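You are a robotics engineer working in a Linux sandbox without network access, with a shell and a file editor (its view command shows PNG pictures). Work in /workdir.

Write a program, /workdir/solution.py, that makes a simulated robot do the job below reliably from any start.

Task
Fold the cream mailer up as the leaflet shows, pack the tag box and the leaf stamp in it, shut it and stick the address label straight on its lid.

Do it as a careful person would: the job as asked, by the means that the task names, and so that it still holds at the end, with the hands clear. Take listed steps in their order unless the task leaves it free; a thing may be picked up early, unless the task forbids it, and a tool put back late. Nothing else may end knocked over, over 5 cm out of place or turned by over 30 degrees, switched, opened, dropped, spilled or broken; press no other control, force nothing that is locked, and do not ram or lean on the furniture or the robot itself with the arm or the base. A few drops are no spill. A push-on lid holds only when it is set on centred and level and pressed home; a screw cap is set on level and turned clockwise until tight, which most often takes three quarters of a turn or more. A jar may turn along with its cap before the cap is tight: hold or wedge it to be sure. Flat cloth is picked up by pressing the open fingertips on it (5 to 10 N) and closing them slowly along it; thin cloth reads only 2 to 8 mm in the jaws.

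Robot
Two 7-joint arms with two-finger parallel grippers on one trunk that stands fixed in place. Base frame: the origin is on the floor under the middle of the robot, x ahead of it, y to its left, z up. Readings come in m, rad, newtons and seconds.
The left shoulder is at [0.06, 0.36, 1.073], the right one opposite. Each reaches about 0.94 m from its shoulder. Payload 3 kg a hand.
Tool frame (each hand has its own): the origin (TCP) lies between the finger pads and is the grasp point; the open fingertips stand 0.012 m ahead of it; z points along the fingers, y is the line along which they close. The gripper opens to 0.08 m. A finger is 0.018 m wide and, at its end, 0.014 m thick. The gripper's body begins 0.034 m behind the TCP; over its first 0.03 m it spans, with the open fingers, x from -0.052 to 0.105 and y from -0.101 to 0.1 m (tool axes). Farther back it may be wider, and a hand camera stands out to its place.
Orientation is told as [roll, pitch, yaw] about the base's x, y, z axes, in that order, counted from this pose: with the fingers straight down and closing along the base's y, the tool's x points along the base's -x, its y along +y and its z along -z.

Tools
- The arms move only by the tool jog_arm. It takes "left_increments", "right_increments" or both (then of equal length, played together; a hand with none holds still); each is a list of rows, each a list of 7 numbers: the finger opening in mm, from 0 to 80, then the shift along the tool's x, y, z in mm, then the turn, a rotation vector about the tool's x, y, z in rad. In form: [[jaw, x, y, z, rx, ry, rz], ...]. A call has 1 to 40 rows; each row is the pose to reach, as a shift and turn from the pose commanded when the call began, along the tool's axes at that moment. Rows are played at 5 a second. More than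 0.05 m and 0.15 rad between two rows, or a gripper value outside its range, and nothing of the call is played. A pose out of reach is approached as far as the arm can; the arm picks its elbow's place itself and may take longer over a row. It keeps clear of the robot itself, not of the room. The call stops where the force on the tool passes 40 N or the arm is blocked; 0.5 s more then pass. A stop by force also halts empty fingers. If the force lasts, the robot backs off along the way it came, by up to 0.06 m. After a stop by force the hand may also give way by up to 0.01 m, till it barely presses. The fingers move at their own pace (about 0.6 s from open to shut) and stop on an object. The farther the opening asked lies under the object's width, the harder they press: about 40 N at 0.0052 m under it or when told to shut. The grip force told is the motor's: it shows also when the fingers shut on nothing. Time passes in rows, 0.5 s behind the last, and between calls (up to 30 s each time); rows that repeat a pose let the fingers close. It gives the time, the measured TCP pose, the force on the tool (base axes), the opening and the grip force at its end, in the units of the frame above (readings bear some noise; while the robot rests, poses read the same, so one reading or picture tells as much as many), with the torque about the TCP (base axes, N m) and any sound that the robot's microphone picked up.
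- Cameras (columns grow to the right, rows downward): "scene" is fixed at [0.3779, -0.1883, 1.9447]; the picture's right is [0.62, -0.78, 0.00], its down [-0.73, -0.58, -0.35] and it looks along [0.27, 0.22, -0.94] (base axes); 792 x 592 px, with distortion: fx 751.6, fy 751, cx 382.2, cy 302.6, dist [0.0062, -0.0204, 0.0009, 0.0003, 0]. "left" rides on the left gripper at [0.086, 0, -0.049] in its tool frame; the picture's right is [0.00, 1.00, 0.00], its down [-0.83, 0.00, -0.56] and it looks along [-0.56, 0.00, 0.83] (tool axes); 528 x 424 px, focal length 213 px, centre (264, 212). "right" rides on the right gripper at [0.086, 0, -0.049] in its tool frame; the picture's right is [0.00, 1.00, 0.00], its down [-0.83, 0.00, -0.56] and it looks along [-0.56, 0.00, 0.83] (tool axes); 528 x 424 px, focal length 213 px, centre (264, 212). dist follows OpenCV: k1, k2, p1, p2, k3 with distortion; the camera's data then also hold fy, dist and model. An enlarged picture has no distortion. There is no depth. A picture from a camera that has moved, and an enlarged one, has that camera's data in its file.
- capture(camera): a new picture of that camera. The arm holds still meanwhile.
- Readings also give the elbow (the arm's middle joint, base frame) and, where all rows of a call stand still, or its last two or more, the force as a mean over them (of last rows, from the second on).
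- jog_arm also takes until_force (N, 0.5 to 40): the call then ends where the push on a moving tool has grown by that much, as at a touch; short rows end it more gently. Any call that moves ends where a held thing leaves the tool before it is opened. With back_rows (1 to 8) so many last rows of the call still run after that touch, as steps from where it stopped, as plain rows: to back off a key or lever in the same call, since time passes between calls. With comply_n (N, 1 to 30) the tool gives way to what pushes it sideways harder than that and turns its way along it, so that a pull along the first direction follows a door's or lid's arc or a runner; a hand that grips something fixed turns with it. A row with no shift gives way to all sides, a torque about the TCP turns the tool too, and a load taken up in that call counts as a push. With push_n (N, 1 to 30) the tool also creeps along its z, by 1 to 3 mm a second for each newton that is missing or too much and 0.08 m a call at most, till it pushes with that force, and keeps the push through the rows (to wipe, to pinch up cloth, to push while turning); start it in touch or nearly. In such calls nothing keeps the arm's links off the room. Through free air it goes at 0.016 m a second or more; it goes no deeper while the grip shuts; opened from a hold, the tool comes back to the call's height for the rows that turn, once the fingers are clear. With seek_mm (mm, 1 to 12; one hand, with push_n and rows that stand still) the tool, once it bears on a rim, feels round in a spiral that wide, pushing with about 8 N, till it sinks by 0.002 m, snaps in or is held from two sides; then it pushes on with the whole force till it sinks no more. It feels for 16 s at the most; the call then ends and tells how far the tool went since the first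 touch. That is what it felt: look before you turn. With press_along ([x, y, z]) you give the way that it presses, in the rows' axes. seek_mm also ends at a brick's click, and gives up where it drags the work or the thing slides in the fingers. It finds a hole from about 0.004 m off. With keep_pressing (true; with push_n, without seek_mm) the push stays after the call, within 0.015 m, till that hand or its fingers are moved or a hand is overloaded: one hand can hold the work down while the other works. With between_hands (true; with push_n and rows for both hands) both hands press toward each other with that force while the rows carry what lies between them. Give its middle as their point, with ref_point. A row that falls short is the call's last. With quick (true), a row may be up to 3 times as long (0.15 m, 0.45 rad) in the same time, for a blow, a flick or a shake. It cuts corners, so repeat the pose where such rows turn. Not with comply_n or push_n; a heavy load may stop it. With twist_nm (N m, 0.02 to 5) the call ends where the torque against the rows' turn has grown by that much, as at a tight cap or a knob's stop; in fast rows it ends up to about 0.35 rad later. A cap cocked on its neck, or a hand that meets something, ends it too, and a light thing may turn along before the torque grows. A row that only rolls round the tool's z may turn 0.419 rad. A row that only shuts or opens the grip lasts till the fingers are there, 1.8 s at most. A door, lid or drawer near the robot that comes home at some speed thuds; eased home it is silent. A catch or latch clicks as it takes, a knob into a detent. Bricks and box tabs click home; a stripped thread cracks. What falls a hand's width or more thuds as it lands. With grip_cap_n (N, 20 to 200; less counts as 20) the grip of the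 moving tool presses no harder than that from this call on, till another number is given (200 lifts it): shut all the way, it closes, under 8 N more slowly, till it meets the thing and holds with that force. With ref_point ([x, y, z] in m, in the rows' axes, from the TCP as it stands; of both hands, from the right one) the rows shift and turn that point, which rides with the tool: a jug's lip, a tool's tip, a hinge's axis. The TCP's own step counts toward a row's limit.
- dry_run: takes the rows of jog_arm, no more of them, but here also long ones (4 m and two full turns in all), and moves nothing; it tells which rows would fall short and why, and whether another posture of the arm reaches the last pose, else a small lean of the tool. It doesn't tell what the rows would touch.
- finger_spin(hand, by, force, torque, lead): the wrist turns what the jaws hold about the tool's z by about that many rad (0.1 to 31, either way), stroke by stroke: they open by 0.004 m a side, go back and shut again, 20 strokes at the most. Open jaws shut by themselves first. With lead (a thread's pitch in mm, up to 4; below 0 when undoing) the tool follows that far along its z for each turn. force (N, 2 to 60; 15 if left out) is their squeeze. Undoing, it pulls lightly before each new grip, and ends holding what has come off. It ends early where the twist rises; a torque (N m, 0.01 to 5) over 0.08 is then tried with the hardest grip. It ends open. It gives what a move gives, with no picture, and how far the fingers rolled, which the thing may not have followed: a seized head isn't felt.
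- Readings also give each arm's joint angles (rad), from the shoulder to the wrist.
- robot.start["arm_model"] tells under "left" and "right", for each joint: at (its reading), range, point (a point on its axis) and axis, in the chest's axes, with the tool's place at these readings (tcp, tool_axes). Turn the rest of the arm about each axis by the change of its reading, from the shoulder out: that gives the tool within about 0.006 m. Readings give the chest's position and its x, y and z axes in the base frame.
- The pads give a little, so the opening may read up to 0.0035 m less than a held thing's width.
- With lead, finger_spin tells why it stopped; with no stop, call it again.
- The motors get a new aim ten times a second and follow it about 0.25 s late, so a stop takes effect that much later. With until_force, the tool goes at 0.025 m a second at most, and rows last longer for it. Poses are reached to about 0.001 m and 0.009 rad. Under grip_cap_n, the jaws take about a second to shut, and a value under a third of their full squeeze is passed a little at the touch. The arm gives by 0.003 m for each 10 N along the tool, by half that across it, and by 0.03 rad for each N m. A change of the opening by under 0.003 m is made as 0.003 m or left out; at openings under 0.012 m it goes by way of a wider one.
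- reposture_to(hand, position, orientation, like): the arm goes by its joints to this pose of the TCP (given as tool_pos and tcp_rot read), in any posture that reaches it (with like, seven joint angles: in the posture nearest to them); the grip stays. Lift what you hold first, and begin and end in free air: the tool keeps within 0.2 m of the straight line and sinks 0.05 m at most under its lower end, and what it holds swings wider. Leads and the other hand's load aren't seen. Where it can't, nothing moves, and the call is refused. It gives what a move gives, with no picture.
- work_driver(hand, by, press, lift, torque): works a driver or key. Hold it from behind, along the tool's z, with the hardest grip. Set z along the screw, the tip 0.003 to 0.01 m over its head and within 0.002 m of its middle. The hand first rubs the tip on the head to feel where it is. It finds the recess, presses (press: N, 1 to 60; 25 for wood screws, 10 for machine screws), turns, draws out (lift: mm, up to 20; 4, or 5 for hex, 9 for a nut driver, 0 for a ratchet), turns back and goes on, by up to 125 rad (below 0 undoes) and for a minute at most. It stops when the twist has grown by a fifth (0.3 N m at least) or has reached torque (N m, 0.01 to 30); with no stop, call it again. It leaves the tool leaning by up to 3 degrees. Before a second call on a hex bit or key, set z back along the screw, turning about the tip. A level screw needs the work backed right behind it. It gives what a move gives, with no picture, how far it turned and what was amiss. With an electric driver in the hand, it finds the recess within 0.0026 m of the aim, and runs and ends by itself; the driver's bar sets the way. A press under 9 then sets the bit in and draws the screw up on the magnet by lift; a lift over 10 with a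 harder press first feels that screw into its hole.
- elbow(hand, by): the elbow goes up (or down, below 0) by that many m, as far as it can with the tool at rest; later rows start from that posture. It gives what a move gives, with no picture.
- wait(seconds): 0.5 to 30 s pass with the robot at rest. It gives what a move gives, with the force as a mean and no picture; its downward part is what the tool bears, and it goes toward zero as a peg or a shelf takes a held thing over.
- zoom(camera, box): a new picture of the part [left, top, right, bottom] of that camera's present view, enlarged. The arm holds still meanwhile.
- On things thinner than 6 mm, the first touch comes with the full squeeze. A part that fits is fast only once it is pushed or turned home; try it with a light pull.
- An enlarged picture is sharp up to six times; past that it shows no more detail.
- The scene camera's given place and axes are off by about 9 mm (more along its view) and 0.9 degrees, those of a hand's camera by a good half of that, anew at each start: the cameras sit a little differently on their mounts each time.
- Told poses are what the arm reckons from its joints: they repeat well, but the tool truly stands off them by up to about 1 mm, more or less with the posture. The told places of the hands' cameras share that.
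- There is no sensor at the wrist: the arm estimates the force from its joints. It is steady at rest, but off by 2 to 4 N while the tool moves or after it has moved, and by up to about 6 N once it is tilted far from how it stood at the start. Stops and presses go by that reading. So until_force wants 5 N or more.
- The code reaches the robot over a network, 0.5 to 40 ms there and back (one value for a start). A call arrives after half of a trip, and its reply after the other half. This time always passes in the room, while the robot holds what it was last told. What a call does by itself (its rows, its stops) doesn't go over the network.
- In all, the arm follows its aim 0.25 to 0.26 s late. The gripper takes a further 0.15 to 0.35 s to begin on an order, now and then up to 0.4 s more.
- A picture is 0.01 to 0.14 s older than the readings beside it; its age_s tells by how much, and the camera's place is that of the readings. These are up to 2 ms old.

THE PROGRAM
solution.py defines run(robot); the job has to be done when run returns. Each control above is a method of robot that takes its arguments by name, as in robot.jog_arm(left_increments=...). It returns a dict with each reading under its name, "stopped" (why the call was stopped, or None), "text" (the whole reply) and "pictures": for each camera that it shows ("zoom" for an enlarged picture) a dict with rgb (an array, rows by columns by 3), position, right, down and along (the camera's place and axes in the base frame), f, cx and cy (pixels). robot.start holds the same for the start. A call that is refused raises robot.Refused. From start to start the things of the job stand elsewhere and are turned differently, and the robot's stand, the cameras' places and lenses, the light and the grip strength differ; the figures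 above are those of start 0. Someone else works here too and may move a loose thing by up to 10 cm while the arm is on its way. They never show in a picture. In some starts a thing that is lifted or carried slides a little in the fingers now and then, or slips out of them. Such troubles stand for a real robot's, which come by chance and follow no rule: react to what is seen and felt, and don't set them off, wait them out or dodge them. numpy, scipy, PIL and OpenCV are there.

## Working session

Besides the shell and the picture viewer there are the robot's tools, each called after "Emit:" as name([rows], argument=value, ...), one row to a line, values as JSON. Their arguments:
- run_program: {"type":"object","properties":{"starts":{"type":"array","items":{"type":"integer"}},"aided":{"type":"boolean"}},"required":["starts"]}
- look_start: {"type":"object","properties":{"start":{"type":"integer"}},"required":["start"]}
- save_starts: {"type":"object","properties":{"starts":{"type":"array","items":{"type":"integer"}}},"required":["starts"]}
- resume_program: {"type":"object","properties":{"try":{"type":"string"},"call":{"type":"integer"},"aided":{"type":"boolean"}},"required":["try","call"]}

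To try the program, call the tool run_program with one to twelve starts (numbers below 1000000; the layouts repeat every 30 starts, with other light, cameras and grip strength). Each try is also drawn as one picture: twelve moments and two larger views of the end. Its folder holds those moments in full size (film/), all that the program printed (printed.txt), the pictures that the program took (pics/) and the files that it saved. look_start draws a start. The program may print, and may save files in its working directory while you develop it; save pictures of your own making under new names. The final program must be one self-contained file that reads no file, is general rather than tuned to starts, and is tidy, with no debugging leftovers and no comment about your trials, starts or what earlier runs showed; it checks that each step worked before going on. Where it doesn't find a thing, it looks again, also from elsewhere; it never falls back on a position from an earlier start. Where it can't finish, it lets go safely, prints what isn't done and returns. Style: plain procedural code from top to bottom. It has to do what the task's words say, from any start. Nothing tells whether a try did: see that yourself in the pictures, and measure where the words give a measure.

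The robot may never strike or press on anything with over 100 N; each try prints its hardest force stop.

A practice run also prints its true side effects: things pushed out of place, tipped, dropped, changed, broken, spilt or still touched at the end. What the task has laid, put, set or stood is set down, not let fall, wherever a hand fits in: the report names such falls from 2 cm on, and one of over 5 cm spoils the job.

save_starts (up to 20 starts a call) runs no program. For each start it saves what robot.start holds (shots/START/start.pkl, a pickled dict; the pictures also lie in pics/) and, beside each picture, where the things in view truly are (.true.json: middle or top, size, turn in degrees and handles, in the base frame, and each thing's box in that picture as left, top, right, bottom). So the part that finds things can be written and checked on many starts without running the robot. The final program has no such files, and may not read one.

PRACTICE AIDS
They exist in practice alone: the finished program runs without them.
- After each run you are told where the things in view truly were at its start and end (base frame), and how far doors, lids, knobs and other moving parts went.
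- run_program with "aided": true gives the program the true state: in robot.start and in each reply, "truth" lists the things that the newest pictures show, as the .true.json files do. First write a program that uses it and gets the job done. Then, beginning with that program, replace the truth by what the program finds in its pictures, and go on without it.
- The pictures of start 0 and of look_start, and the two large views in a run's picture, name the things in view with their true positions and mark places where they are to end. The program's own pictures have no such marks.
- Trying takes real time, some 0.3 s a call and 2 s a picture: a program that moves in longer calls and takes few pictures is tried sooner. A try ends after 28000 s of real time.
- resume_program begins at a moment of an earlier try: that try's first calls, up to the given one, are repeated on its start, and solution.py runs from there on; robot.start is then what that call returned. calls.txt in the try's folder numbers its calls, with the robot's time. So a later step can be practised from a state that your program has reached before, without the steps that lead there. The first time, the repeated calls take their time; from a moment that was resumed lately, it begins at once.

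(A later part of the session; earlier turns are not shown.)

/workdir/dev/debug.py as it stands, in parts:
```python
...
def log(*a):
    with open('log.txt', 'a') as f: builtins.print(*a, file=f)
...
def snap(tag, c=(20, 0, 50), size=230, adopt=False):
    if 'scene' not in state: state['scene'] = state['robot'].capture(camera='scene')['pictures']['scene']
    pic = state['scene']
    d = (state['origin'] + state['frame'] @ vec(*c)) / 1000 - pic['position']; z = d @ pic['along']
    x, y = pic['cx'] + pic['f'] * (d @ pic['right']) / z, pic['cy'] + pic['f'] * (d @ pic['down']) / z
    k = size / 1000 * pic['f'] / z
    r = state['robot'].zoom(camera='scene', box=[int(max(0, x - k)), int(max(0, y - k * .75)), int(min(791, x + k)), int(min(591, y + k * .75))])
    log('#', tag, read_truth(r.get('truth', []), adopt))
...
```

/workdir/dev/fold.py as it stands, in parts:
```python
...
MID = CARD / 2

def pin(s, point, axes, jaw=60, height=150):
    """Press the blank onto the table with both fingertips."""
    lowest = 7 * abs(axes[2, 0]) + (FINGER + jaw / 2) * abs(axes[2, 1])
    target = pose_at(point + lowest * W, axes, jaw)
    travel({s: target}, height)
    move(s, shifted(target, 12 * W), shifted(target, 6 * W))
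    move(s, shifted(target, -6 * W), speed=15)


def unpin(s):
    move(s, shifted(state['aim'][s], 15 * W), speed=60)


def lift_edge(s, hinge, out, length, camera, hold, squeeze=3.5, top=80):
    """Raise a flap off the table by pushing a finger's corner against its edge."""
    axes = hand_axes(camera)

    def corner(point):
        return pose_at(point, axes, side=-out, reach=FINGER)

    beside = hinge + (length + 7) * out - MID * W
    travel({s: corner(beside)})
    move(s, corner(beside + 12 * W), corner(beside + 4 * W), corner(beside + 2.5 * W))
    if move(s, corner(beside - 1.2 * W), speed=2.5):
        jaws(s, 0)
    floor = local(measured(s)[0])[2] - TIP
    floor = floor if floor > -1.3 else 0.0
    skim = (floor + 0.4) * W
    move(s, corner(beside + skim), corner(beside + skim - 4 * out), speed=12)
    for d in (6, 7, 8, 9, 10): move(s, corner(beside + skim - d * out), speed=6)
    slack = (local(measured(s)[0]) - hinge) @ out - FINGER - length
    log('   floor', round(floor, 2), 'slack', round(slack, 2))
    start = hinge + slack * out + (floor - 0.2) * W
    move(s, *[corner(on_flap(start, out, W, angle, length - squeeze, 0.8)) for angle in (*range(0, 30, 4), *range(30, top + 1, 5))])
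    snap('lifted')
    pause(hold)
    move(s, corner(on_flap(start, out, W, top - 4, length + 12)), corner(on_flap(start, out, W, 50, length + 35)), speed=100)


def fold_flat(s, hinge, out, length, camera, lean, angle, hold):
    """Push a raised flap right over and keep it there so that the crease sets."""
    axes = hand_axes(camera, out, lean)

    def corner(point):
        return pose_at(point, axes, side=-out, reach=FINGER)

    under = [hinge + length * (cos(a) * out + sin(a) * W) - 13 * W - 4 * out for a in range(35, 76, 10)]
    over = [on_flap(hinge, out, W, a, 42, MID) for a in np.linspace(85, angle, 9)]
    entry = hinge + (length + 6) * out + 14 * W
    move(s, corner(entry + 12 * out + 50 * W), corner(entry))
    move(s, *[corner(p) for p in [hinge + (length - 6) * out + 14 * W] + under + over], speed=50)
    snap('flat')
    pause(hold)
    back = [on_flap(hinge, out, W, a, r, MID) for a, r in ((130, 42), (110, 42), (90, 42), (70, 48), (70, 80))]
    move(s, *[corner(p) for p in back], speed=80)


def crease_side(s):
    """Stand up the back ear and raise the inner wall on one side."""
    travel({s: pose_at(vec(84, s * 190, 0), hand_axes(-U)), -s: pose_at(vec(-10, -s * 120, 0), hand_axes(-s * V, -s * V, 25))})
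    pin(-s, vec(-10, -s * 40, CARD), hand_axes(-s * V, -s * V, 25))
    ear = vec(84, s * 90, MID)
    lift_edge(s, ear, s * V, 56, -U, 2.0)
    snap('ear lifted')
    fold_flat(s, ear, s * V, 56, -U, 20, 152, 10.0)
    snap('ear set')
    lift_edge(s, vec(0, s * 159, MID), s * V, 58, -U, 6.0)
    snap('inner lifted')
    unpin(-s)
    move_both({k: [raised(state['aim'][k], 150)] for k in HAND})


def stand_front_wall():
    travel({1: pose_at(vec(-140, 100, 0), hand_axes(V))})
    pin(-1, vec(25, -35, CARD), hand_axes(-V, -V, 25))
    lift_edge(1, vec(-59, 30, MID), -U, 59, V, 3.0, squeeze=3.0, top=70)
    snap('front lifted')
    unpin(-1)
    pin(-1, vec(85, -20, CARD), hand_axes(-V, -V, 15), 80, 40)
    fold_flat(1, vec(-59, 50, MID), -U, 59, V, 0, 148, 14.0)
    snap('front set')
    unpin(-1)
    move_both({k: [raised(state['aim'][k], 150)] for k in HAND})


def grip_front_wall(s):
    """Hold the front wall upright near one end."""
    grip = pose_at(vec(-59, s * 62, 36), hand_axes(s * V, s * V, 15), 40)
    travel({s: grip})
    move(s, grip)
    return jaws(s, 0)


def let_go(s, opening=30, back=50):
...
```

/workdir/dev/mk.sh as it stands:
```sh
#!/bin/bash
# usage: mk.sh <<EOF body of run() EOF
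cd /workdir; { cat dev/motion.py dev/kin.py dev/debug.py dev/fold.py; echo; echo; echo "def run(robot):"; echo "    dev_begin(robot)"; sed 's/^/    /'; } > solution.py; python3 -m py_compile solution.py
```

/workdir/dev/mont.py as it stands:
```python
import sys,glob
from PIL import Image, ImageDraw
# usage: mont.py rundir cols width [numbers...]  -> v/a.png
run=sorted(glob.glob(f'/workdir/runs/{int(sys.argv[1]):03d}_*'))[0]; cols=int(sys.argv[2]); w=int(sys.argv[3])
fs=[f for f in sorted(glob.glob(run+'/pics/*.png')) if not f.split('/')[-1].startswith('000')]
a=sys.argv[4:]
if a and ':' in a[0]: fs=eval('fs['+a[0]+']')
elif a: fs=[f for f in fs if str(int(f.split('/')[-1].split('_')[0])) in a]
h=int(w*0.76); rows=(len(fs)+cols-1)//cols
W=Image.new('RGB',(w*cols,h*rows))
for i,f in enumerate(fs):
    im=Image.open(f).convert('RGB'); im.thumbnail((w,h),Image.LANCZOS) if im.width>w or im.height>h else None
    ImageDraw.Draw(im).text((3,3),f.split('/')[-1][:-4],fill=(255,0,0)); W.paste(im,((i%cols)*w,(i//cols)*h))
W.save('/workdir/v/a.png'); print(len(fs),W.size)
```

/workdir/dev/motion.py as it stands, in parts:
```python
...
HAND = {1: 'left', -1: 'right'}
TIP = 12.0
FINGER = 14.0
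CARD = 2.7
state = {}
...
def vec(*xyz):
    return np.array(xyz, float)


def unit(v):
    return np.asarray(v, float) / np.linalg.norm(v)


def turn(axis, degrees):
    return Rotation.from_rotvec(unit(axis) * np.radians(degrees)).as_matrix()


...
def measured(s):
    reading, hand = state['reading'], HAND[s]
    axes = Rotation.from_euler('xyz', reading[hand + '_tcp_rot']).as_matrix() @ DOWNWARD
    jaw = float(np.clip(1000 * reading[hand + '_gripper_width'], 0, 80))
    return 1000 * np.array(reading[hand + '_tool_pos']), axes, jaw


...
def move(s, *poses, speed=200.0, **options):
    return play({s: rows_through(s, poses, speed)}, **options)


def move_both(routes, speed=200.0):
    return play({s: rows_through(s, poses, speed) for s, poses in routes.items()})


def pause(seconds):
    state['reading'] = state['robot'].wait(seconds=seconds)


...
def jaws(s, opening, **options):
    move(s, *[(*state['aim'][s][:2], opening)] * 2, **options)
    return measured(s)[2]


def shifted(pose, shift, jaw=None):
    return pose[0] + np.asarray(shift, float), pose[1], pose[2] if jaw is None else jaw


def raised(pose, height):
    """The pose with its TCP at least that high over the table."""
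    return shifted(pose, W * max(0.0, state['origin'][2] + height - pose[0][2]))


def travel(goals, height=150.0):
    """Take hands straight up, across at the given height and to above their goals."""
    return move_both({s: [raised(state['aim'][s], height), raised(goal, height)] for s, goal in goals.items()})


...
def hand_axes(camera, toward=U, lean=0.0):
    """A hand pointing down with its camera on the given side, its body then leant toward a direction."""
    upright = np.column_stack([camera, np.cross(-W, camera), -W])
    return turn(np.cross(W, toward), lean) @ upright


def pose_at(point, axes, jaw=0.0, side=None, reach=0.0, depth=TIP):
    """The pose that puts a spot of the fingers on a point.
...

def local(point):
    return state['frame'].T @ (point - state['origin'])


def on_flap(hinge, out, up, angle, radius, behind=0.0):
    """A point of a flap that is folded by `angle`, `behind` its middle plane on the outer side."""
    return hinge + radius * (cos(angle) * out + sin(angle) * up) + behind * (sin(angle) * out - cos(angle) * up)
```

```bash
cd /workdir; cat runs/024*/log.txt | cut -c1-130 | head -64; cat runs/025*/log.txt | cut -c1-150 | head -30
```

```text
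# begin d[0. 0.] dyaw 0.0 z0 tilt 0 
  t3 L[ 84 190 150] R[ -10 -125  150] sw-1/0.0,0.6,0.0 sw7/0.6,0.4,-1.5 arms369(3.9,3.9)
  t5 R[-10 -46 150] j60.1 sw-1/0.0,0.6,0.0 sw9/0.5,0.4,-1.3 arms293(3.9,3.9)
  t6 R[-10 -45  28] j60.1 sw-1/0.0,0.6,0.0 sw16/0.5,0.1,-1.4 arms321(3.9,3.9)
  t8 R[ -9 -45  17] e[ 0.6 -0.2  8.4] F[-4 -2 20] j60.1 sw-1/0.0,0.6,0.0 sw17/0.5,0.1,-1.4 arms325(3.9,3.8)
  t9 L[ 84 167 150] sw-1/0.0,0.6,0.1 sw17/0.5,0.1,-1.4 arms305(3.9,3.7)
  t10 L[ 84 167  16] sw-2/0.1,0.3,0.1 sw17/0.5,0.1,-1.4 arms271(3.9,3.9)
  t12 L[ 84 167  13] e[-0.3  0.1  2.1] F[-1  1  4] sw-2/0.1,0.3,0.1 sw17/0.5,0.1,-1.4 arms271(3.9,3.9)
  t14 L[ 84 158  13] e[-0.4  2.1  0.2] F[ 0  7 -1] sw-2/0.1,0.3,0.1 sw17/0.5,0.1,-1.4 arms263(3.9,3.9)
   floor 0.6 slack -2.4
  t18 L[ 84 111  68] e[ 0.4 -0.4  2.5] F[0 3 4] sw-2/0.1,0.5,0.2 sw17/0.5,0.1,-1.4 arms228(3.9,3.9)
# lifted d[1. 0.] dyaw -0.6 z0 tilt 0 Lbe=81
  t22 L[ 83 159  84] sw-2/0.1,0.5,0.1 sw17/0.5,0.1,-1.4 arms274(3.9,3.9)
# ear lifted d[1. 0.] dyaw -0.3 z0 tilt 0 Lbe=43
  t24 L[ 84 169  22] sw8/0.6,0.4,-0.5 sw17/0.5,0.1,-1.4 arms306(3.9,3.9)
  t27 L[84 70 29] sw9/0.6,0.4,-0.3 sw17/0.5,0.1,-1.4 arms214(3.9,3.9)
# flat d[1. 0.] dyaw -0.3 z0 tilt 0 Lbe=152
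  t40 L[ 83 136  82] sw6/0.5,0.5,-0.4 sw17/0.5,0.1,-1.4 arms283(3.9,3.9)
# ear set d[1. 0.] dyaw -0.3 z0 tilt 0 Lbe=91
  t42 L[  0 238 150] sw0/-0.0,0.5,-0.0 sw17/0.5,0.1,-1.4 arms356(3.9,3.9)
  t44 L[  0 238  15] sw1/-0.1,0.2,0.0 sw17/0.5,0.1,-1.4 arms326(3.9,3.9)
  t45 L[  0 238  13] e[-0.1  0.1  2.1] F[-4  3  7] sw1/-0.1,0.2,0.0 sw17/0.5,0.1,-1.4 arms327(3.9,3.9)
  t47 L[  0 229  14] e[0.4 2.9 0.6] F[2 8 1] sw1/-0.1,0.2,0.0 sw17/0.5,0.1,-1.4 arms317(3.9,3.9)
   floor 0.6 slack -1.6
  t51 L[  0 183  70] e[-0.1  1.   3.2] F[-2  4  6] sw1/-0.1,0.3,0.1 sw17/0.5,0.1,-1.4 arms278(3.9,3.9)
# lifted d[1. 0.] dyaw -0.3 z0 tilt 0 Lbe=91 Li=70 Lt=9
  t59 L[  0 231  85] sw1/-0.0,0.4,0.0 sw17/0.5,0.1,-1.4 arms328(3.9,3.9)
# inner lifted d[2. 0.] dyaw -0.3 z0 tilt 0 Li=39
  t60 R[-10 -46  23] j60.1 sw1/-0.0,0.4,0.0 sw16/0.5,0.1,-1.4 arms326(3.9,3.9)
  t62 L[  0 232 150] R[-10 -45 150] j60.1 sw0/-0.0,0.5,-0.0 sw9/0.5,0.4,-1.3 arms320(3.9,3.9)
# L d[1. 0.] dyaw -0.3 z0 tilt 0 Li=39
  t65 R[  85 -190  150] L[-10 125 150] sw1/0.8,0.6,-2.1 sw-8/0.2,0.8,0.4 arms369(3.9,3.9)
  t66 L[-10  45 150] j60.1 sw1/0.8,0.5,-2.0 sw-8/0.2,0.8,0.4 arms294(3.9,3.9)
  t68 L[-10  45  28] j60.1 sw8/1.1,0.3,-2.3 sw-8/0.2,0.8,0.4 arms315(1.9,3.9)
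  t69 L[-10  45  18] e[ 0.1 -0.   8.7] F[-6 -1 26] j60.1 sw9/1.1,0.3,-2.3 sw-8/0.2,0.8,0.4 arms314(1.9,3.9)
  t70 R[  84 -168  150] sw9/1.1,0.3,-2.3 sw-8/0.2,0.8,0.4 arms295(1.9,3.9)
  t72 R[  84 -168   15] sw9/1.1,0.3,-2.3 sw-8/0.3,0.5,0.4 arms271(3.9,3.9)
  t73 R[  84 -167   12] e[-0.1 -0.4  1.9] F[1 1 4] sw9/1.1,0.3,-2.3 sw-8/0.3,0.5,0.4 arms271(3.9,3.9)
  t75 R[  84 -158   13] e[ 0.4 -2.6  0.1] sw9/1.1,0.3,-2.3 sw-8/0.3,0.6,0.4 arms262(3.9,3.9)
   floor 0.4 slack -1.95
  t80 R[  85 -112   67] e[ 0.6 -0.3  2.3] F[ 2 -1  5] sw9/1.1,0.3,-2.3 sw-8/0.2,0.7,0.5 arms228(3.9,3.9)
# lifted d[1. 0.] dyaw 0.3 z0 tilt 0 Lbe=91 Rbe=80
  t83 R[  85 -161   83] sw9/1.1,0.3,-2.3 sw-8/0.2,0.7,0.4 arms276(3.9,3.9)
# ear lifted d[1. 0.] dyaw 0.3 z0 tilt 0 Lbe=91 Li=39 Rbe=42
  t85 R[  84 -170   22] sw9/1.1,0.3,-2.3 sw4/0.7,0.4,-0.1 arms306(3.9,3.9)
  t89 R[ 84 -71  29] sw9/1.1,0.3,-2.3 sw5/0.5,0.4,0.2 arms214(3.9,3.9)
# flat d[1. 0.] dyaw 0.3 z0 tilt 0 Lbe=91 Rbe=152
  t102 R[  84 -137   82] sw9/1.1,0.3,-2.3 sw4/0.5,0.4,0.1 arms283(3.9,3.9)
# ear set d[1. 0.] dyaw 0.3 z0 tilt 0 Lbe=91 Rbe=90
  t104 R[   0 -238  150] sw9/1.1,0.3,-2.3 sw-1/0.0,0.6,0.5 arms325(1.9,3.9)
  t106 R[   1 -239   15] F[2 3 3] sw9/1.1,0.3,-2.3 sw-2/0.1,0.3,0.5 arms325(3.9,3.9)
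  t108 R[   1 -238   12] e[ 0.6 -0.2  2. ] F[2 3 6] sw9/1.1,0.3,-2.3 sw-2/0.1,0.3,0.5 arms326(3.9,3.9)
  t109 R[   1 -229   13] e[ 0.5 -2.2  0.1] F[ 1 -4  2] sw9/1.1,0.3,-2.3 sw-2/0.1,0.3,0.5 arms316(1.9,2.9)
   floor 0.5 slack -2.3
  t114 R[   1 -181   70] e[ 1.  -0.1  2.8] F[-1 -1  8] sw9/1.1,0.3,-2.3 sw-2/0.1,0.5,0.6 arms271(1.9,3.4)
# lifted d[1. 0.] dyaw -0.0 z0 tilt 0 Lbe=91 Rbe=90 Ri=73 Rt=8
  t122 R[   1 -230   85] sw9/1.1,0.3,-2.3 sw-2/0.1,0.5,0.5 arms318(1.9,3.5)
# inner lifted d[1. 0.] dyaw -0.0 z0 tilt 0 Lbe=91 Li=39 Ri=41
  t122 L[-10  45  24] j60.1 sw9/1.1,0.3,-2.3 sw-2/0.1,0.5,0.5 arms319(1.9,3.5)
  t124 L[-11  45 150] j60.1 R[   1 -231  150] sw1/0.8,0.5,-2.0 sw-1/0.0,0.6,0.5 arms318(3.9,3.9)
# R d[1. 0.] dyaw -0.0 z0 tilt 0 Lbe=91 Li=39 Ri=41
  t127 R[-139 -120  149] e[ 1.4  0.2 -0.6] sw1/0.8,0.5,-2.0 sw2/-0.1,0.6,-0.7 arms226(1.9,3.1)
  t130 L[ 27  65 150] j26.0 sw-0/0.0,0.6,0.3 sw2/-0.1,0.6,-0.6 arms227(1.9,2.9)
  t132 L[28 65 29] j26.0 sw-0/0.0,0.3,0.3 sw2/-0.1,0.6,-0.6 arms227(1.9,3.9)
# begin d[0. 0.] dyaw 0.0 z0 tilt 0 Lbe=91 Li=39 Rbe=90 Ri=41
  t127 R[-140 -120  150] sw1/0.8,0.5,-2.0 sw2/-0.1,0.6,-0.6 arms226(1.9,2.9)
  t130 L[ 29  53 150] sw1/0.5,0.8,-0.1 sw2/-0.1,0.6,-0.6 arms256(1.9,2.9)
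  t132 L[29 53 25] sw4/0.6,0.5,-0.2 sw2/-0.1,0.6,-0.6 arms246(1.8,3.6)
  t133 L[29 53 17] e[ 0.8 -1.   5.4] F[-5  0 16] sw4/0.6,0.5,-0.3 sw2/-0.1,0.6,-0.6 arms245(1.8,3.7)
  t134 R[-140  -73  149] sw4/0.6,0.5,-0.3 sw3/-0.1,0.6,-0.6 arms199(1.7,3.5)
  t136 R[-140  -72   14] sw4/0.6,0.5,-0.3 sw3/-0.2,0.3,-0.5 arms205(1.9,2.9)
  t138 R[-139  -73   12] e[-0.1 -0.8  1.8] F[1 1 8] sw4/0.6,0.5,-0.3 sw3/-0.2,0.3,-0.5 arms206(1.9,2.9)
  t140 R[-129  -73   12] e[-1.4 -0.8 -0.2] F[-3 -1  2] sw4/0.6,0.5,-0.3 sw4/-0.2,0.3,-0.5 arms200(1.9,2.9)
   floor 0.3 slack -3.09
  t144 R[-81 -72  67] sw4/0.6,0.5,-0.3 sw4/-0.2,0.5,-0.6 arms179(1.9,3.3)
# lifted d[5. 0.] dyaw 1.8 z0 tilt 0 Lbe=90 Li=39 Ri=41
  t148 R[-131  -73   86] sw4/0.6,0.5,-0.3 sw4/-0.2,0.5,-0.5 arms198(1.7,2.9)
# front lifted d[5. 0.] dyaw 1.3 z0 tilt 0 Lbe=90 Li=39 Rbe=90
  t149 R[-138  -73   27] sw4/0.6,0.5,-0.3 sw3/-0.2,0.4,-0.5 arms203(1.9,2.9)
  t154 R[-38 -72  37] sw4/0.6,0.5,-0.3 sw4/-0.2,0.5,-0.7 arms169(1.9,3.1)
# flat d[5. 0.] dyaw 1.8 z0 tilt 0 Lbe=90 Li=39 Ri=41
  t170 R[-103  -72   88] sw4/0.6,0.5,-0.3 sw4/-0.1,0.5,-0.6 arms187(1.9,3.3)
# front set d[4. 0.] dyaw 1.8 z0 tilt 0 Lbe=90 Li=39 Rbe=90
  t171 L[29 53 26] sw4/0.6,0.5,-0.2 sw4/-0.1,0.5,-0.6 arms186(1.9,3.3)
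  t173 L[ 28  53 150] R[-102  -72  150] F[4 1 3] sw1/0.5,0.8,-0.1 sw3/-0.1,0.6,-0.6 arms197(1.9,2.9)
# F d[4. 0.] dyaw 1.8 z0 tilt 0 Lbe=90 Li=39 Rbe=90 Ri=41
  t174 R[ -60 -150  150] sw1/0.5,0.8,-0.1 sw2/-0.1,0.6,-0.9 arms255(3.9,3.9)
  t177 L[-59  64 149] j40.0 sw-0/0.6,0.5,-1.7 sw2/-0.1,0.6,-0.8 arms241(3.9,3.9)
  t178 L[-58  64  48] j40.0 sw5/0.9,0.2,-2.0 sw2/-0.1,0.6,-0.8 arms246(1.9,3.9)
  t180 L[-58  64  47] sw5/0.9,0.2,-2.0 sw2/-0.1,0.6,-0.8 arms245(1.9,3.9)
0.0
  t181 R[ -88 -132  150] sw5/0.9,0.2,-2.0 sw3/0.2,0.4,-1.0 arms238(1.9,3.9)
  t183 R[ -89 -133   44] sw5/0.9,0.2,-2.0 sw6/0.2,0.2,-1.1 arms244(3.9,3.9)
  t187 R[-27 -68  45] sw5/0.9,0.2,-2.0 sw5/0.1,0.3,-1.0 arms179(3.9,3.9)
```

View /workdir/v/a.png

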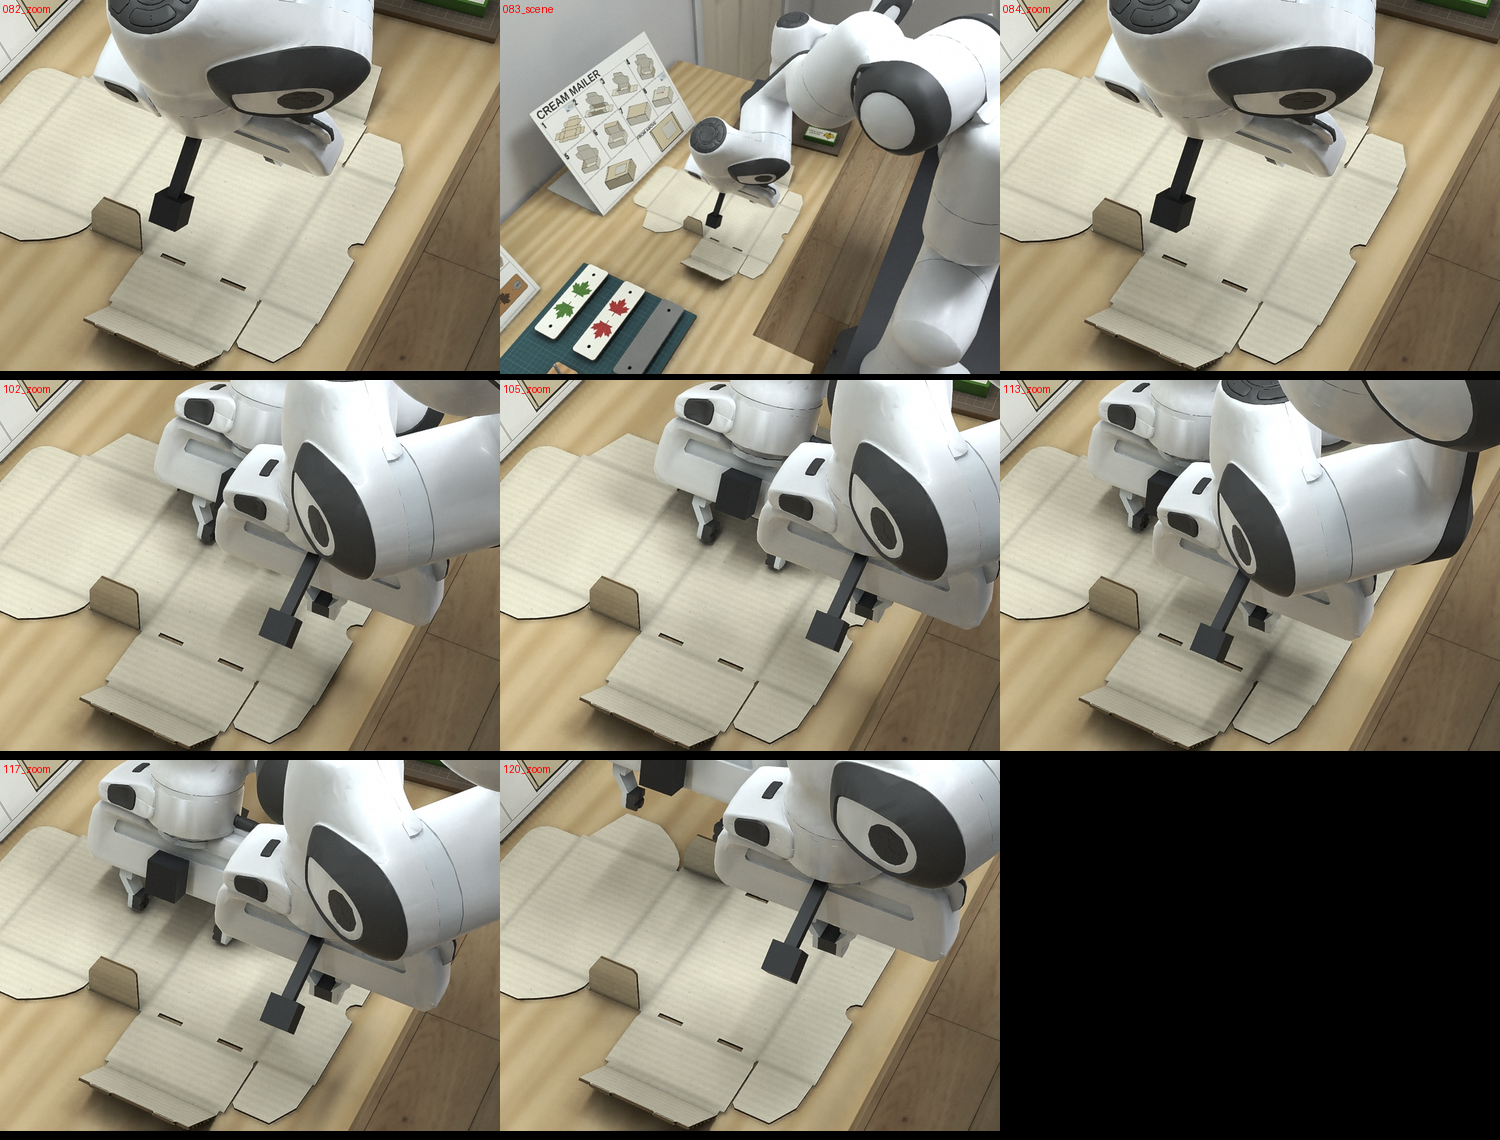

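```bash
cd /workdir; python3 - <<'E'
p='dev/fold.py'; t=open(p).read()
t=t.replace("move(s, shifted(target, -6 * W), speed=15)","move(s, shifted(target, -7.5 * W), speed=15)")
t=t.replace("for d in (6, 7, 8, 9, 10): move","for d in (8, 10, 12, 13, 14): move")
t=t.replace("lift_edge(1, vec(-59, 30, MID), -U, 59, V, 3.0, squeeze=3.0, top=70)","lift_edge(1, vec(-59, 25, MID), -U, 59, V, 3.0, squeeze=3.5, top=70)")
t=t.replace("pin(-1, vec(25, -35, CARD), hand_axes(-V, -V, 25))\n    lift_edge(1","pin(-1, vec(0, -40, CARD), hand_axes(-V, -V, 25), 70)\n    lift_edge(1")
t=t.replace("    move(s, *[corner(on_flap(start, out, W, angle, length - squeeze, 0.8)) for angle in (*range(0, 30, 4), *range(30, top + 1, 5))])","    for a in (0, 4, 8, 12, 20): move(s, corner(on_flap(start, out, W, a, length - squeeze, 0.8))); snap('a', (-90, 0, 0), 120)\n    move(s, *[corner(on_flap(start, out, W, angle, length - squeeze, 0.8)) for angle in (24, 28, *range(30, top + 1, 5))])")
open(p,'w').write(t)
E
dev/mk.sh <<'E'
stand_front_wall()
snap('F')
E
```

```text
(no output)
```

Emit:
resume_program(try="024_start2", call=64, aided=true)

```text
start 2: the program ran to its end; ended at 190 s after 47 calls; force stops 3, the hardest at 40 N; side effects: none; picture: runs/029_start2/film.png
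truly, at the start (base frame, m): cream mailer middle [0.508, 0.133, 0.741], turned -90.0 degrees; tag box middle [0.445, -0.241, 0.757], turned 5.0 degrees; cream mailer inside top [0.512, 0.133, 0.743], turned -90.0 degrees; leaf stamp middle [0.454, -0.341, 0.758], turned -81.0 degrees; address label middle [0.58, -0.279, 0.824], turned -85.0 degrees; label feeder middle [0.63, -0.275, 0.786], turned -85.0 degrees; brown project board middle [0.544, -0.283, 0.744], turned -85.0 degrees; cream mailer right outer wall middle [0.508, 0.01, 0.741], turned to -0.0 degrees (shut 90.0, open 0.0); cream mailer back wall middle [0.597, 0.132, 0.741], turned to -0.0 degrees (shut 90.0, open 0.0); cream mailer front wall middle [0.42, 0.133, 0.741], turned to 0.0 degrees (shut 90.0, open 0.0); cream mailer right wall top middle [0.508, -0.023, 0.741], turned to 0.0 degrees (shut 90.0, open 0.0); cream mailer right back ear middle [0.595, 0.016, 0.741], turned to 0.0 degrees (shut 90.0, open 0.0); cream mailer right front ear middle [0.421, 0.017, 0.741], turned to -0.0 degrees (shut 90.0, open 0.0); cream mailer right inner wall middle [0.508, -0.055, 0.741], turned to 0.0 degrees (shut 90.0, open 0.0); cream mailer left outer wall middle [0.509, 0.256, 0.741], turned to -0.0 degrees (shut 90.0, open 0.0); cream mailer lid middle [0.684, 0.132, 0.741], turned to -0.0 degrees (shut 90.0, open 0.0)
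truly, at the end (base frame, m): cream mailer middle [0.517, 0.134, 0.741], turned -92.0 degrees; tag box middle [0.445, -0.241, 0.757], turned 5.0 degrees; cream mailer inside top [0.521, 0.134, 0.743], turned -92.0 degrees; leaf stamp middle [0.454, -0.341, 0.758], turned -81.0 degrees; address label middle [0.58, -0.279, 0.824], turned -85.0 degrees; cream mailer right back ear middle [0.601, 0.041, 0.768], turned to 89.8 degrees (shut 90.0, open 0.0); cream mailer back wall middle [0.605, 0.131, 0.741], turned to 0.0 degrees (shut 90.0, open 0.0); cream mailer front wall middle [0.428, 0.136, 0.742], turned to 0.4 degrees (shut 90.0, open 0.0); cream mailer left front ear middle [0.433, 0.252, 0.742], turned to 0.0 degrees (shut 90.0, open 0.0); cream mailer left back ear middle [0.606, 0.221, 0.768], turned to 90.4 degrees (shut 90.0, open 0.0); cream mailer lid middle [0.692, 0.129, 0.742], turned to 0.0 degrees (shut 90.0, open 0.0); cream mailer right lid wing middle [0.69, 0.025, 0.742], turned to 0.1 degrees (shut 90.0, open 0.0); cream mailer right outer wall middle [0.513, 0.011, 0.742], turned to 0.1 degrees (shut 90.0, open 0.0); cream mailer left outer wall middle [0.52, 0.257, 0.742], turned to 0.0 degrees (shut 90.0, open 0.0); cream mailer left wall top middle [0.521, 0.29, 0.742], turned to 1.4 degrees (shut 90.0, open 0.0); cream mailer right wall top middle [0.512, -0.022, 0.742], turned to 1.1 degrees (shut 90.0, open 0.0)
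truly, parts that move: cream mailer right outer wall turns from 90 (shut) to 0 (open) degrees: -0 at the start, -0 to 0.1 on the way, 0.1 at the end; cream mailer back wall turns from 90 (shut) to 0 (open) degrees: -0 at the start, -0 to -0 on the way, 0 at the end; cream mailer front wall turns from 90 (shut) to 0 (open) degrees: 0 at the start, 0 to 9.2 on the way, 0.4 at the end; cream mailer right wall top turns from 90 (shut) to 0 (open) degrees: 0 at the start, 0 to 1.1 on the way, 1.1 at the end; cream mailer right back ear turns from 90 (shut) to 0 (open) degrees: 0 at the start, 0 to 90 on the way, 89.8 at the end; cream mailer right front ear turns from 90 (shut) to 0 (open) degrees: -0 at the start, -0 to 0.1 on the way, 0 at the end; cream mailer right inner wall turns from 90 (shut) to 0 (open) degrees: 0 at the start, 0 to 41.2 on the way, 40.8 at the end; cream mailer left outer wall turns from 90 (shut) to 0 (open) degrees: -0 at the start, -0 to 0.1 on the way, 0 at the end
```

```bash
cd /workdir; cat runs/029*/log.txt | cut -c1-220; python3 dev/mont.py 29 3 500 3:
```

```text
# begin d[0. 0.] dyaw 0.0 z0 tilt 0 Lbe=91 Li=39 Rbe=90 Ri=41
  t126 L[-139  100  149]
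  t129 R[  0 -45 150] j70.1
  t131 R[ -2 -46  23] e[-1.6 -0.6  0.7] j70.1
  t133 R[  0 -45  17] e[-0.5 -0.1  8.4] F[ 0 -1 18] j70.1
  t134 L[-139   24  150] (rF[-1  0 18])
  t136 L[-138   24   14] (rF[-1 -1 18])
  t138 L[-138   24   13] e[ 0.6 -0.5  2. ] j9.9 stopped in row 7 (left hand): force 40 N
  t139 R[  1 -45  18] e[0.9 0.3 8.5] F[-4 -3 21] j70.4
  t140 L[-139   24   13] (rF[-4 -2 21])
  t141 L[-136   25   13] (rF[-4 -3 21])
  t142 L[-134   25   12] e[-3.1 -0.2 -0.5] stopped in row 4 (left hand): force 40 N
  t143 R[  1 -45  18] e[1.  0.3 8.5] F[-4 -3 21] j70.1
  t145 L[-130   25   13] (rF[-3 -2 20])
  t146 L[-128   26   13] e[-1.3  1.   0.4] F[-5  0  0] (rF[-1 -1 19])
  t146 L[-128   26   13] e[-2.1  1.   0.4] F[-7  1  1] (rF[-1 -1 19])
  t147 L[-127   26   13] e[-1.7  1.1  0.1] F[-7  1  0] (rF[ 2  0 18])
   floor 0.6 slack -5.26
  t148 L[-126   26   13] e[-2.3  1.   0. ] F[-9  3  1] (rF[ 2  1 18])
# a d[5. 1.] dyaw -0.3 z0 tilt 0 Lbe=90 Rbe=90 Ri=41
  t148 L[-126   26   15] e[-2.9  1.3 -1.5] F[-6  2 -2] (rF[ 2  1 18])
# a d[5. 1.] dyaw -0.3 z0 tilt 0 F=2 Lbe=90 Rbe=90 Ri=41
  t149 L[-125   26   20] e[-2.4  1.3 -1.2] F[-7  2 -3] (rF[ 2  1 18])
# a d[5. 1.] dyaw -0.6 z0 tilt 0 F=6 Lbe=90 Rbe=90 Ri=41
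  t150 L[-125   26   22] e[-2.6  1.1 -2. ] F[-6  4 -5] (rF[ 2  1 18])
# a d[5. 1.] dyaw -0.6 z0 tilt 0 F=9 Lbe=90 Rbe=90 Ri=41
  t151 L[-122   26   30] e[-2.   1.  -2.4] stopped in row 1 (right hand): force 40 N
  t152 R[  4 -44  18] e[3.6 0.6 8.7] F[ 3  0 17] j70.1
# a d[7. 1.] dyaw -1.5 z0 tilt 0 Lbe=90 Rbe=90 Ri=41
  t155 L[-87  25  66] (rF[ 3  0 18])
# lifted d[7. 1.] dyaw -1.5 z0 tilt 0 Lbe=90 Rbe=90 Ri=41
  t160 L[-129   26   86] (rF[ 3  0 17])
# front lifted d[7. 1.] dyaw -1.5 z0 tilt 0 Lbe=90 Rbe=90 Ri=41
  t161 R[  0 -45  23] e[-0.2  0.2 -1.4] j70.1
  t162 R[ 85 -23  40] j80.0
  t164 R[ 85 -23  22] j80.0
  t165 R[ 86 -23  17] e[0.7 0.6 8.4] F[-4 -2 18] j80.0
  t166 L[-138   51   27] (rF[-4 -1 18])
  t171 L[-39  50  37] (rF[-3 -2 17]) GAP11
# flat d[7. 1.] dyaw -1.2 z0 tilt 0 Lbe=90 Li=39 Rbe=90
  t187 L[-102   51   87] (rF[-1  0 16])
# front set d[7. 1.] dyaw -1.5 z0 tilt 0 Lbe=90 Rbe=90
  t188 R[ 85 -23  23] j80.0
  t190 L[-101   50  150] R[ 85 -23 150] j80.0
# F d[7. 1.] dyaw -1.2 z0 tilt 0 Lbe=90 Rbe=90
10 (1500, 1520)
```

```bash
cd /workdir; python3 - <<'E'
p='dev/fold.py'; t=open(p).read()
t=t.replace("def pin(s, point, axes, jaw=60, height=150):","def pin(s, point, axes, jaw=60, height=150, depth=7.5):")
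t=t.replace("move(s, shifted(target, -7.5 * W), speed=15)","move(s, shifted(target, -depth * W), speed=15)")
t=t.replace("move(s, corner(beside + skim), corner(beside + skim - 4 * out), speed=12)\n    for d in (8, 10, 12, 13, 14): move(s, corner(beside + skim - d * out), speed=6)","move(s, corner(beside + skim), corner(beside + skim - (7 + feel) * out), speed=6)")
t=t.replace("hold, squeeze=3.5, top=80)","hold, squeeze=3.5, top=80, feel=4.5)")
t=t.replace("lift_edge(1, vec(-59, 25, MID), -U, 59, V, 3.0, squeeze=3.5, top=70)","lift_edge(1, vec(-59, 23, MID), -U, 59, V, 3.0, squeeze=4, top=70, feel=6)")
t=t.replace("pin(-1, vec(0, -40, CARD), hand_axes(-V, -V, 25), 70)\n    lift_edge(1","pin(-1, vec(8, -28, CARD), hand_axes(-V, -V, 32), 64, depth=10)\n    lift_edge(1")
t=t.replace("    for a in (0, 4, 8, 12, 20): move(s, corner(on_flap(start, out, W, a, length - squeeze, 0.8))); snap('a', (-90, 0, 0), 120)\n    move(s, *[corner(on_flap(start, out, W, angle, length - squeeze, 0.8)) for angle in (24, 28, *range(30, top + 1, 5))])","    move(s, *[corner(on_flap(start, out, W, angle, length - squeeze, 0.8)) for angle in (0, 1, 2.5, *range(5, 30, 3), *range(30, top + 1, 5))])")
open(p,'w').write(t)
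E
dev/mk.sh <<'E'
stand_front_wall()
snap('F')
E
```

```text
(no output)
```

Emit:
resume_program(try="024_start2", call=64, aided=true)

```text
start 2: the program ran to its end; ended at 181 s after 30 calls; force stops 2, the hardest at 40 N; side effects: none; picture: runs/030_start2/film.png
truly, at the start (base frame, m): cream mailer middle [0.508, 0.133, 0.741], turned -90.0 degrees; tag box middle [0.445, -0.241, 0.757], turned 5.0 degrees; cream mailer inside top [0.512, 0.133, 0.743], turned -90.0 degrees; leaf stamp middle [0.454, -0.341, 0.758], turned -81.0 degrees; address label middle [0.58, -0.279, 0.824], turned -85.0 degrees; label feeder middle [0.63, -0.275, 0.786], turned -85.0 degrees; brown project board middle [0.544, -0.283, 0.744], turned -85.0 degrees; cream mailer right outer wall middle [0.508, 0.01, 0.741], turned to -0.0 degrees (shut 90.0, open 0.0); cream mailer back wall middle [0.597, 0.132, 0.741], turned to -0.0 degrees (shut 90.0, open 0.0); cream mailer front wall middle [0.42, 0.133, 0.741], turned to 0.0 degrees (shut 90.0, open 0.0); cream mailer right wall top middle [0.508, -0.023, 0.741], turned to 0.0 degrees (shut 90.0, open 0.0); cream mailer right back ear middle [0.595, 0.016, 0.741], turned to 0.0 degrees (shut 90.0, open 0.0); cream mailer right front ear middle [0.421, 0.017, 0.741], turned to -0.0 degrees (shut 90.0, open 0.0); cream mailer right inner wall middle [0.508, -0.055, 0.741], turned to 0.0 degrees (shut 90.0, open 0.0); cream mailer left outer wall middle [0.509, 0.256, 0.741], turned to -0.0 degrees (shut 90.0, open 0.0); cream mailer lid middle [0.684, 0.132, 0.741], turned to -0.0 degrees (shut 90.0, open 0.0)
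truly, at the end (base frame, m): cream mailer middle [0.514, 0.134, 0.742], turned -91.0 degrees; tag box middle [0.445, -0.241, 0.757], turned 5.0 degrees; cream mailer inside top [0.518, 0.134, 0.743], turned -91.0 degrees; leaf stamp middle [0.454, -0.341, 0.758], turned -81.0 degrees; address label middle [0.58, -0.279, 0.824], turned -85.0 degrees; cream mailer right back ear middle [0.6, 0.043, 0.768], turned to 89.9 degrees (shut 90.0, open 0.0); cream mailer back wall middle [0.603, 0.133, 0.742], turned to -0.0 degrees (shut 90.0, open 0.0); cream mailer front wall middle [0.426, 0.135, 0.742], turned to 0.0 degrees (shut 90.0, open 0.0); cream mailer left front ear middle [0.429, 0.251, 0.742], turned to 0.0 degrees (shut 90.0, open 0.0); cream mailer left back ear middle [0.603, 0.222, 0.768], turned to 90.5 degrees (shut 90.0, open 0.0); cream mailer lid middle [0.69, 0.131, 0.741], turned to 0.0 degrees (shut 90.0, open 0.0); cream mailer right lid wing middle [0.69, 0.028, 0.742], turned to 0.1 degrees (shut 90.0, open 0.0); cream mailer right outer wall middle [0.513, 0.011, 0.742], turned to 0.0 degrees (shut 90.0, open 0.0); cream mailer left outer wall middle [0.516, 0.257, 0.742], turned to 0.0 degrees (shut 90.0, open 0.0); cream mailer left wall top middle [0.517, 0.29, 0.742], turned to 1.4 degrees (shut 90.0, open 0.0); cream mailer left inner wall middle [0.517, 0.315, 0.76], turned to 38.9 degrees (shut 90.0, open 0.0)
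truly, parts that move: cream mailer right outer wall turns from 90 (shut) to 0 (open) degrees: -0 at the start, -0 to -0 on the way, 0 at the end; cream mailer back wall turns from 90 (shut) to 0 (open) degrees: -0 at the start, -0 to -0 on the way, -0 at the end; cream mailer front wall turns from 90 (shut) to 0 (open) degrees: 0 at the start, 0 to 0 on the way, 0 at the end; cream mailer right wall top turns from 90 (shut) to 0 (open) degrees: 0 at the start, 0 to 1.1 on the way, 1.1 at the end; cream mailer right back ear turns from 90 (shut) to 0 (open) degrees: 0 at the start, 0 to 90 on the way, 89.9 at the end; cream mailer right front ear turns from 90 (shut) to 0 (open) degrees: -0 at the start, -0 to -0 on the way, 0 at the end; cream mailer right inner wall turns from 90 (shut) to 0 (open) degrees: 0 at the start, 0 to 41.2 on the way, 41 at the end; cream mailer left outer wall turns from 90 (shut) to 0 (open) degrees: -0 at the start, -0 to -0 on the way, 0 at the end
```

```bash
cd /workdir; cat runs/030*/log.txt | cut -c1-220; python3 dev/mont.py 30 3 500 3:
```

```text
# begin d[0. 0.] dyaw 0.0 z0 tilt 0 Lbe=91 Li=39 Rbe=90 Ri=41
  t126 L[-139  100  149]
  t130 R[  6 -34 150] e[-2.  -0.  -0.3] j64.5
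  t132 R[  6 -34  22] e[-1.5 -0.  -0.6] j64.5
  t133 R[  7 -34  18] e[-1.3 -0.  10.9] F[-4 -3 29] j64.5
  t134 L[-138   23  150] (rF[-4 -2 29])
  t136 L[-138   23   14] (rF[-4 -3 29])
  t138 L[-139   22   13] e[ 0.4 -0.5  1.8] F[-1  0  6] (rF[-4 -3 29])
  t142 L[-129   23   13] e[-2.5 -0.3  0.1] (rF[1 1 6]) stopped in row 13 (right hand): force 40 N
  t143 R[  8 -35  18] e[ 0.3 -0.2 11.2] F[-5 -4 30] j64.5
   floor 0.6 slack -2.78
  t144 L[-127   24   13] e[-37.3   0.5 -52.4] (rF[1 3 4]) stopped in row 3 (right hand): force 40 N
  t145 R[  9 -35  18] e[ 1.1 -0.4 11. ] F[-3 -2 29] j64.5
# lifted d[4. 1.] dyaw -0.3 z0 tilt 0 Lbe=90 Rbe=90 Ri=41
  t150 L[-131   23   86] (rF[-2 -2 28])
# front lifted d[4. 1.] dyaw -0.3 z0 tilt 0 Lbe=90 Rbe=90 Ri=41
  t152 R[  9 -33  22] j64.5
  t154 R[ 85 -23  40] j80.0
  t155 R[ 85 -23  22] j80.0
  t156 R[ 86 -22  17] e[1.3 1.  8.3] F[-3 -2 15] j80.0
  t157 L[-138   49   28] (rF[-4 -2 16])
  t162 L[-38  49  36] (rF[-3 -2 16]) GAP11
# flat d[5. 1.] dyaw -0.3 z0 tilt 0 Lbe=90 Li=39 Rbe=90
  t179 L[-103   50   88] e[-1.2  0.4 -0.6] (rF[-2 -1 15])
# front set d[5. 1.] dyaw -0.3 z0 tilt 0 Lbe=90 Rbe=90
  t180 R[ 85 -22  23] j80.0
  t181 L[-102   49  149] R[ 85 -24 150] j80.0
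# F d[4. 1.] dyaw -0.6 z1 tilt 0 Lbe=90 Li=39 Rbe=90
5 (1500, 760)
```

```bash
cd /workdir; python3 - <<'E'
p='dev/motion.py'; t=open(p).read()
t=t.replace('''def local(point):''','''def touching(point, push, axes, jaw=0.0):
    """The pose in which the fingertips, pushing in the given direction, just touch a point."""
    n = axes.T @ unit(push)
    corner = vec(5, FINGER + jaw / 2, 0) * np.tanh(n / 0.1) + vec(0, 0, TIP - 4) + 4 * vec(n[0], 0, n[2]) / max(np.hypot(n[0], n[2]), 0.2)
    return pose_at(point - axes @ corner, axes, jaw, depth=0.0)


def local(point):''')
open(p,'w').write(t)
p='dev/fold.py'; t=open(p).read()
a=t.index("def lift_edge"); b=t.index("def fold_flat")
t=t[:a]+'''def lift_edge(s, hinge, out, length, camera, squeeze=3.5, top=80, feel=4.5):
    """Raise a flap off the table by pushing a finger's corner against its edge; return where its hinge was felt."""
    axes = hand_axes(camera)

    def corner(point):
        return pose_at(point, axes, side=-out, reach=FINGER)

    beside = hinge + (length + 7) * out - MID * W
    travel({s: corner(beside)})
    move(s, corner(beside + 12 * W), corner(beside + 4 * W), corner(beside + 2.5 * W))
    if move(s, corner(beside - 1.2 * W), speed=2.5):
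        jaws(s, 0)
    floor = local(measured(s)[0])[2] - TIP
    floor = floor if floor > -1.0 else 0.0
    skim = (floor + 0.4) * W
    move(s, corner(beside + skim), corner(beside + skim - (7 + feel) * out), speed=8)
    slack = (local(measured(s)[0]) - hinge) @ out - FINGER - length
    log('   floor', round(floor, 2), 'slack', round(slack, 2))
    start = hinge + slack * out + (floor - 0.2) * W
    move(s, *[corner(on_flap(start, out, W, angle, length - squeeze, 0.8)) for angle in (0, 1, 2.5, *range(5, 30, 3), *range(30, top + 1, 5))])
    snap('lifted')
    return start


def release_edge(s, hinge, out, length, top=80):
    axes = state['frame'].T @ state['aim'][s][1]
    move(s, *[pose_at(on_flap(hinge, out, W, angle, length + gap), axes, side=-out, reach=FINGER) for angle, gap in ((top - 4, 12), (50, 35))], speed=100)


'''+t[b:]
t=t.replace("lift_edge(s, ear, s * V, 56, -U, 2.0)","lift_edge(s, ear, s * V, 56, -U)\n    pause(2.0)\n    release_edge(s, ear, s * V, 56)")
t=t.replace("lift_edge(s, vec(0, s * 159, MID), s * V, 58, -U, 6.0)","lift_edge(s, vec(0, s * 159, MID), s * V, 58, -U)\n    pause(6.0)\n    release_edge(s, vec(0, s * 159, MID), s * V, 58)")
a=t.index("def stand_front_wall"); b=t.index("def grip_front_wall")
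t=t[:a]+'''def stand_front_wall():
    hinge = vec(-59, 24, MID)
    travel({1: pose_at(vec(-140, 100, 0), hand_axes(V)), -1: pose_at(vec(10, -100, 0), hand_axes(-V))})
    pin(-1, vec(8, -22, CARD), hand_axes(U, U, 22), 80)
    lift_edge(1, hinge, -U, 59, V, squeeze=4, top=55, feel=6)
    edge = on_flap(hinge, -U, W, 55, 59, MID)
    path = [touching(edge - 9 * W, U, hand_axes(turn(W, yaw) @ V)) for yaw in range(0, 91, 10)]
    move(1, *path, speed=40)
    snap('turned')
    path = [touching(on_flap(hinge, -U, W, a, 59, MID) - 9 * W, U, hand_axes(-U)) for a in (65, 75, 85)]
    path += [touching(on_flap(hinge, -U, W, a, 46, MID), -on_flap(0, -U, W, a, 0, 1), hand_axes(-U, -U, (a - 90) / 3)) for a in np.linspace(95, 148, 9)]
    move(1, *path, speed=40)
    snap('flat')
    pause(14)
    move(1, *path[-2:2:-2], shifted(path[2], state['frame'] @ vec(-25, 0, 25)), speed=80)
    snap('front set')
    unpin(-1)
    move_both({k: [raised(state['aim'][k], 150)] for k in HAND})


'''+t[b:]
open(p,'w').write(t)
E
dev/mk.sh <<'E'
state['arm_log']=1
stand_front_wall()
snap('F')
E
```

```text
(no output)
```

Emit:
resume_program(try="024_start2", call=64, aided=true)

```text
start 2: the program ran to its end; ended at 135 s after 8 calls; force stops 0; side effects: order box is still touched; picture: runs/031_start2/film.png
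truly, at the start (base frame, m): cream mailer middle [0.508, 0.133, 0.741], turned -90.0 degrees; tag box middle [0.445, -0.241, 0.757], turned 5.0 degrees; cream mailer inside top [0.512, 0.133, 0.743], turned -90.0 degrees; leaf stamp middle [0.454, -0.341, 0.758], turned -81.0 degrees; address label middle [0.58, -0.279, 0.824], turned -85.0 degrees; label feeder middle [0.63, -0.275, 0.786], turned -85.0 degrees; brown project board middle [0.544, -0.283, 0.744], turned -85.0 degrees; cream mailer right outer wall middle [0.508, 0.01, 0.741], turned to -0.0 degrees (shut 90.0, open 0.0); cream mailer back wall middle [0.597, 0.132, 0.741], turned to -0.0 degrees (shut 90.0, open 0.0); cream mailer front wall middle [0.42, 0.133, 0.741], turned to 0.0 degrees (shut 90.0, open 0.0); cream mailer right wall top middle [0.508, -0.023, 0.741], turned to 0.0 degrees (shut 90.0, open 0.0); cream mailer right back ear middle [0.595, 0.016, 0.741], turned to 0.0 degrees (shut 90.0, open 0.0); cream mailer right front ear middle [0.421, 0.017, 0.741], turned to -0.0 degrees (shut 90.0, open 0.0); cream mailer right inner wall middle [0.508, -0.055, 0.741], turned to 0.0 degrees (shut 90.0, open 0.0); cream mailer left outer wall middle [0.509, 0.256, 0.741], turned to -0.0 degrees (shut 90.0, open 0.0); cream mailer lid middle [0.684, 0.132, 0.741], turned to -0.0 degrees (shut 90.0, open 0.0)
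truly, at the end (base frame, m): cream mailer middle [0.511, 0.134, 0.741], turned -90.0 degrees; tag box middle [0.445, -0.241, 0.757], turned 5.0 degrees; cream mailer inside top [0.515, 0.134, 0.743], turned -90.0 degrees; leaf stamp middle [0.454, -0.341, 0.758], turned -81.0 degrees; address label middle [0.58, -0.279, 0.824], turned -85.0 degrees; cream mailer back wall middle [0.6, 0.134, 0.741], turned to 0.0 degrees (shut 90.0, open 0.0); cream mailer right back ear middle [0.598, 0.044, 0.768], turned to 90.0 degrees (shut 90.0, open 0.0); cream mailer right outer wall middle [0.511, 0.011, 0.741], turned to 0.0 degrees (shut 90.0, open 0.0); cream mailer front wall middle [0.423, 0.134, 0.742], turned to 0.0 degrees (shut 90.0, open 0.0); cream mailer right wall top middle [0.511, -0.022, 0.742], turned to 1.1 degrees (shut 90.0, open 0.0); cream mailer left back ear middle [0.598, 0.223, 0.768], turned to 90.6 degrees (shut 90.0, open 0.0); cream mailer right front ear middle [0.424, 0.018, 0.742], turned to 0.0 degrees (shut 90.0, open 0.0); cream mailer left outer wall middle [0.511, 0.257, 0.741], turned to 0.0 degrees (shut 90.0, open 0.0); cream mailer right inner wall middle [0.511, -0.047, 0.761], turned to 41.1 degrees (shut 90.0, open 0.0); cream mailer lid middle [0.687, 0.133, 0.742], turned to 0.0 degrees (shut 90.0, open 0.0); cream mailer left front ear middle [0.424, 0.25, 0.742], turned to 0.0 degrees (shut 90.0, open 0.0)
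truly, parts that move: cream mailer right outer wall turns from 90 (shut) to 0 (open) degrees: -0 at the start, -0 to -0 on the way, 0 at the end; cream mailer back wall turns from 90 (shut) to 0 (open) degrees: -0 at the start, -0 to -0 on the way, 0 at the end; cream mailer front wall turns from 90 (shut) to 0 (open) degrees: 0 at the start, 0 to 0 on the way, 0 at the end; cream mailer right wall top turns from 90 (shut) to 0 (open) degrees: 0 at the start, 0 to 1.1 on the way, 1.1 at the end; cream mailer right back ear turns from 90 (shut) to 0 (open) degrees: 0 at the start, 0 to 90 on the way, 90 at the end; cream mailer right front ear turns from 90 (shut) to 0 (open) degrees: -0 at the start, -0 to -0 on the way, 0 at the end; cream mailer right inner wall turns from 90 (shut) to 0 (open) degrees: 0 at the start, 0 to 41.2 on the way, 41.1 at the end; cream mailer left outer wall turns from 90 (shut) to 0 (open) degrees: -0 at the start, -0 to -0 on the way, 0 at the end
```

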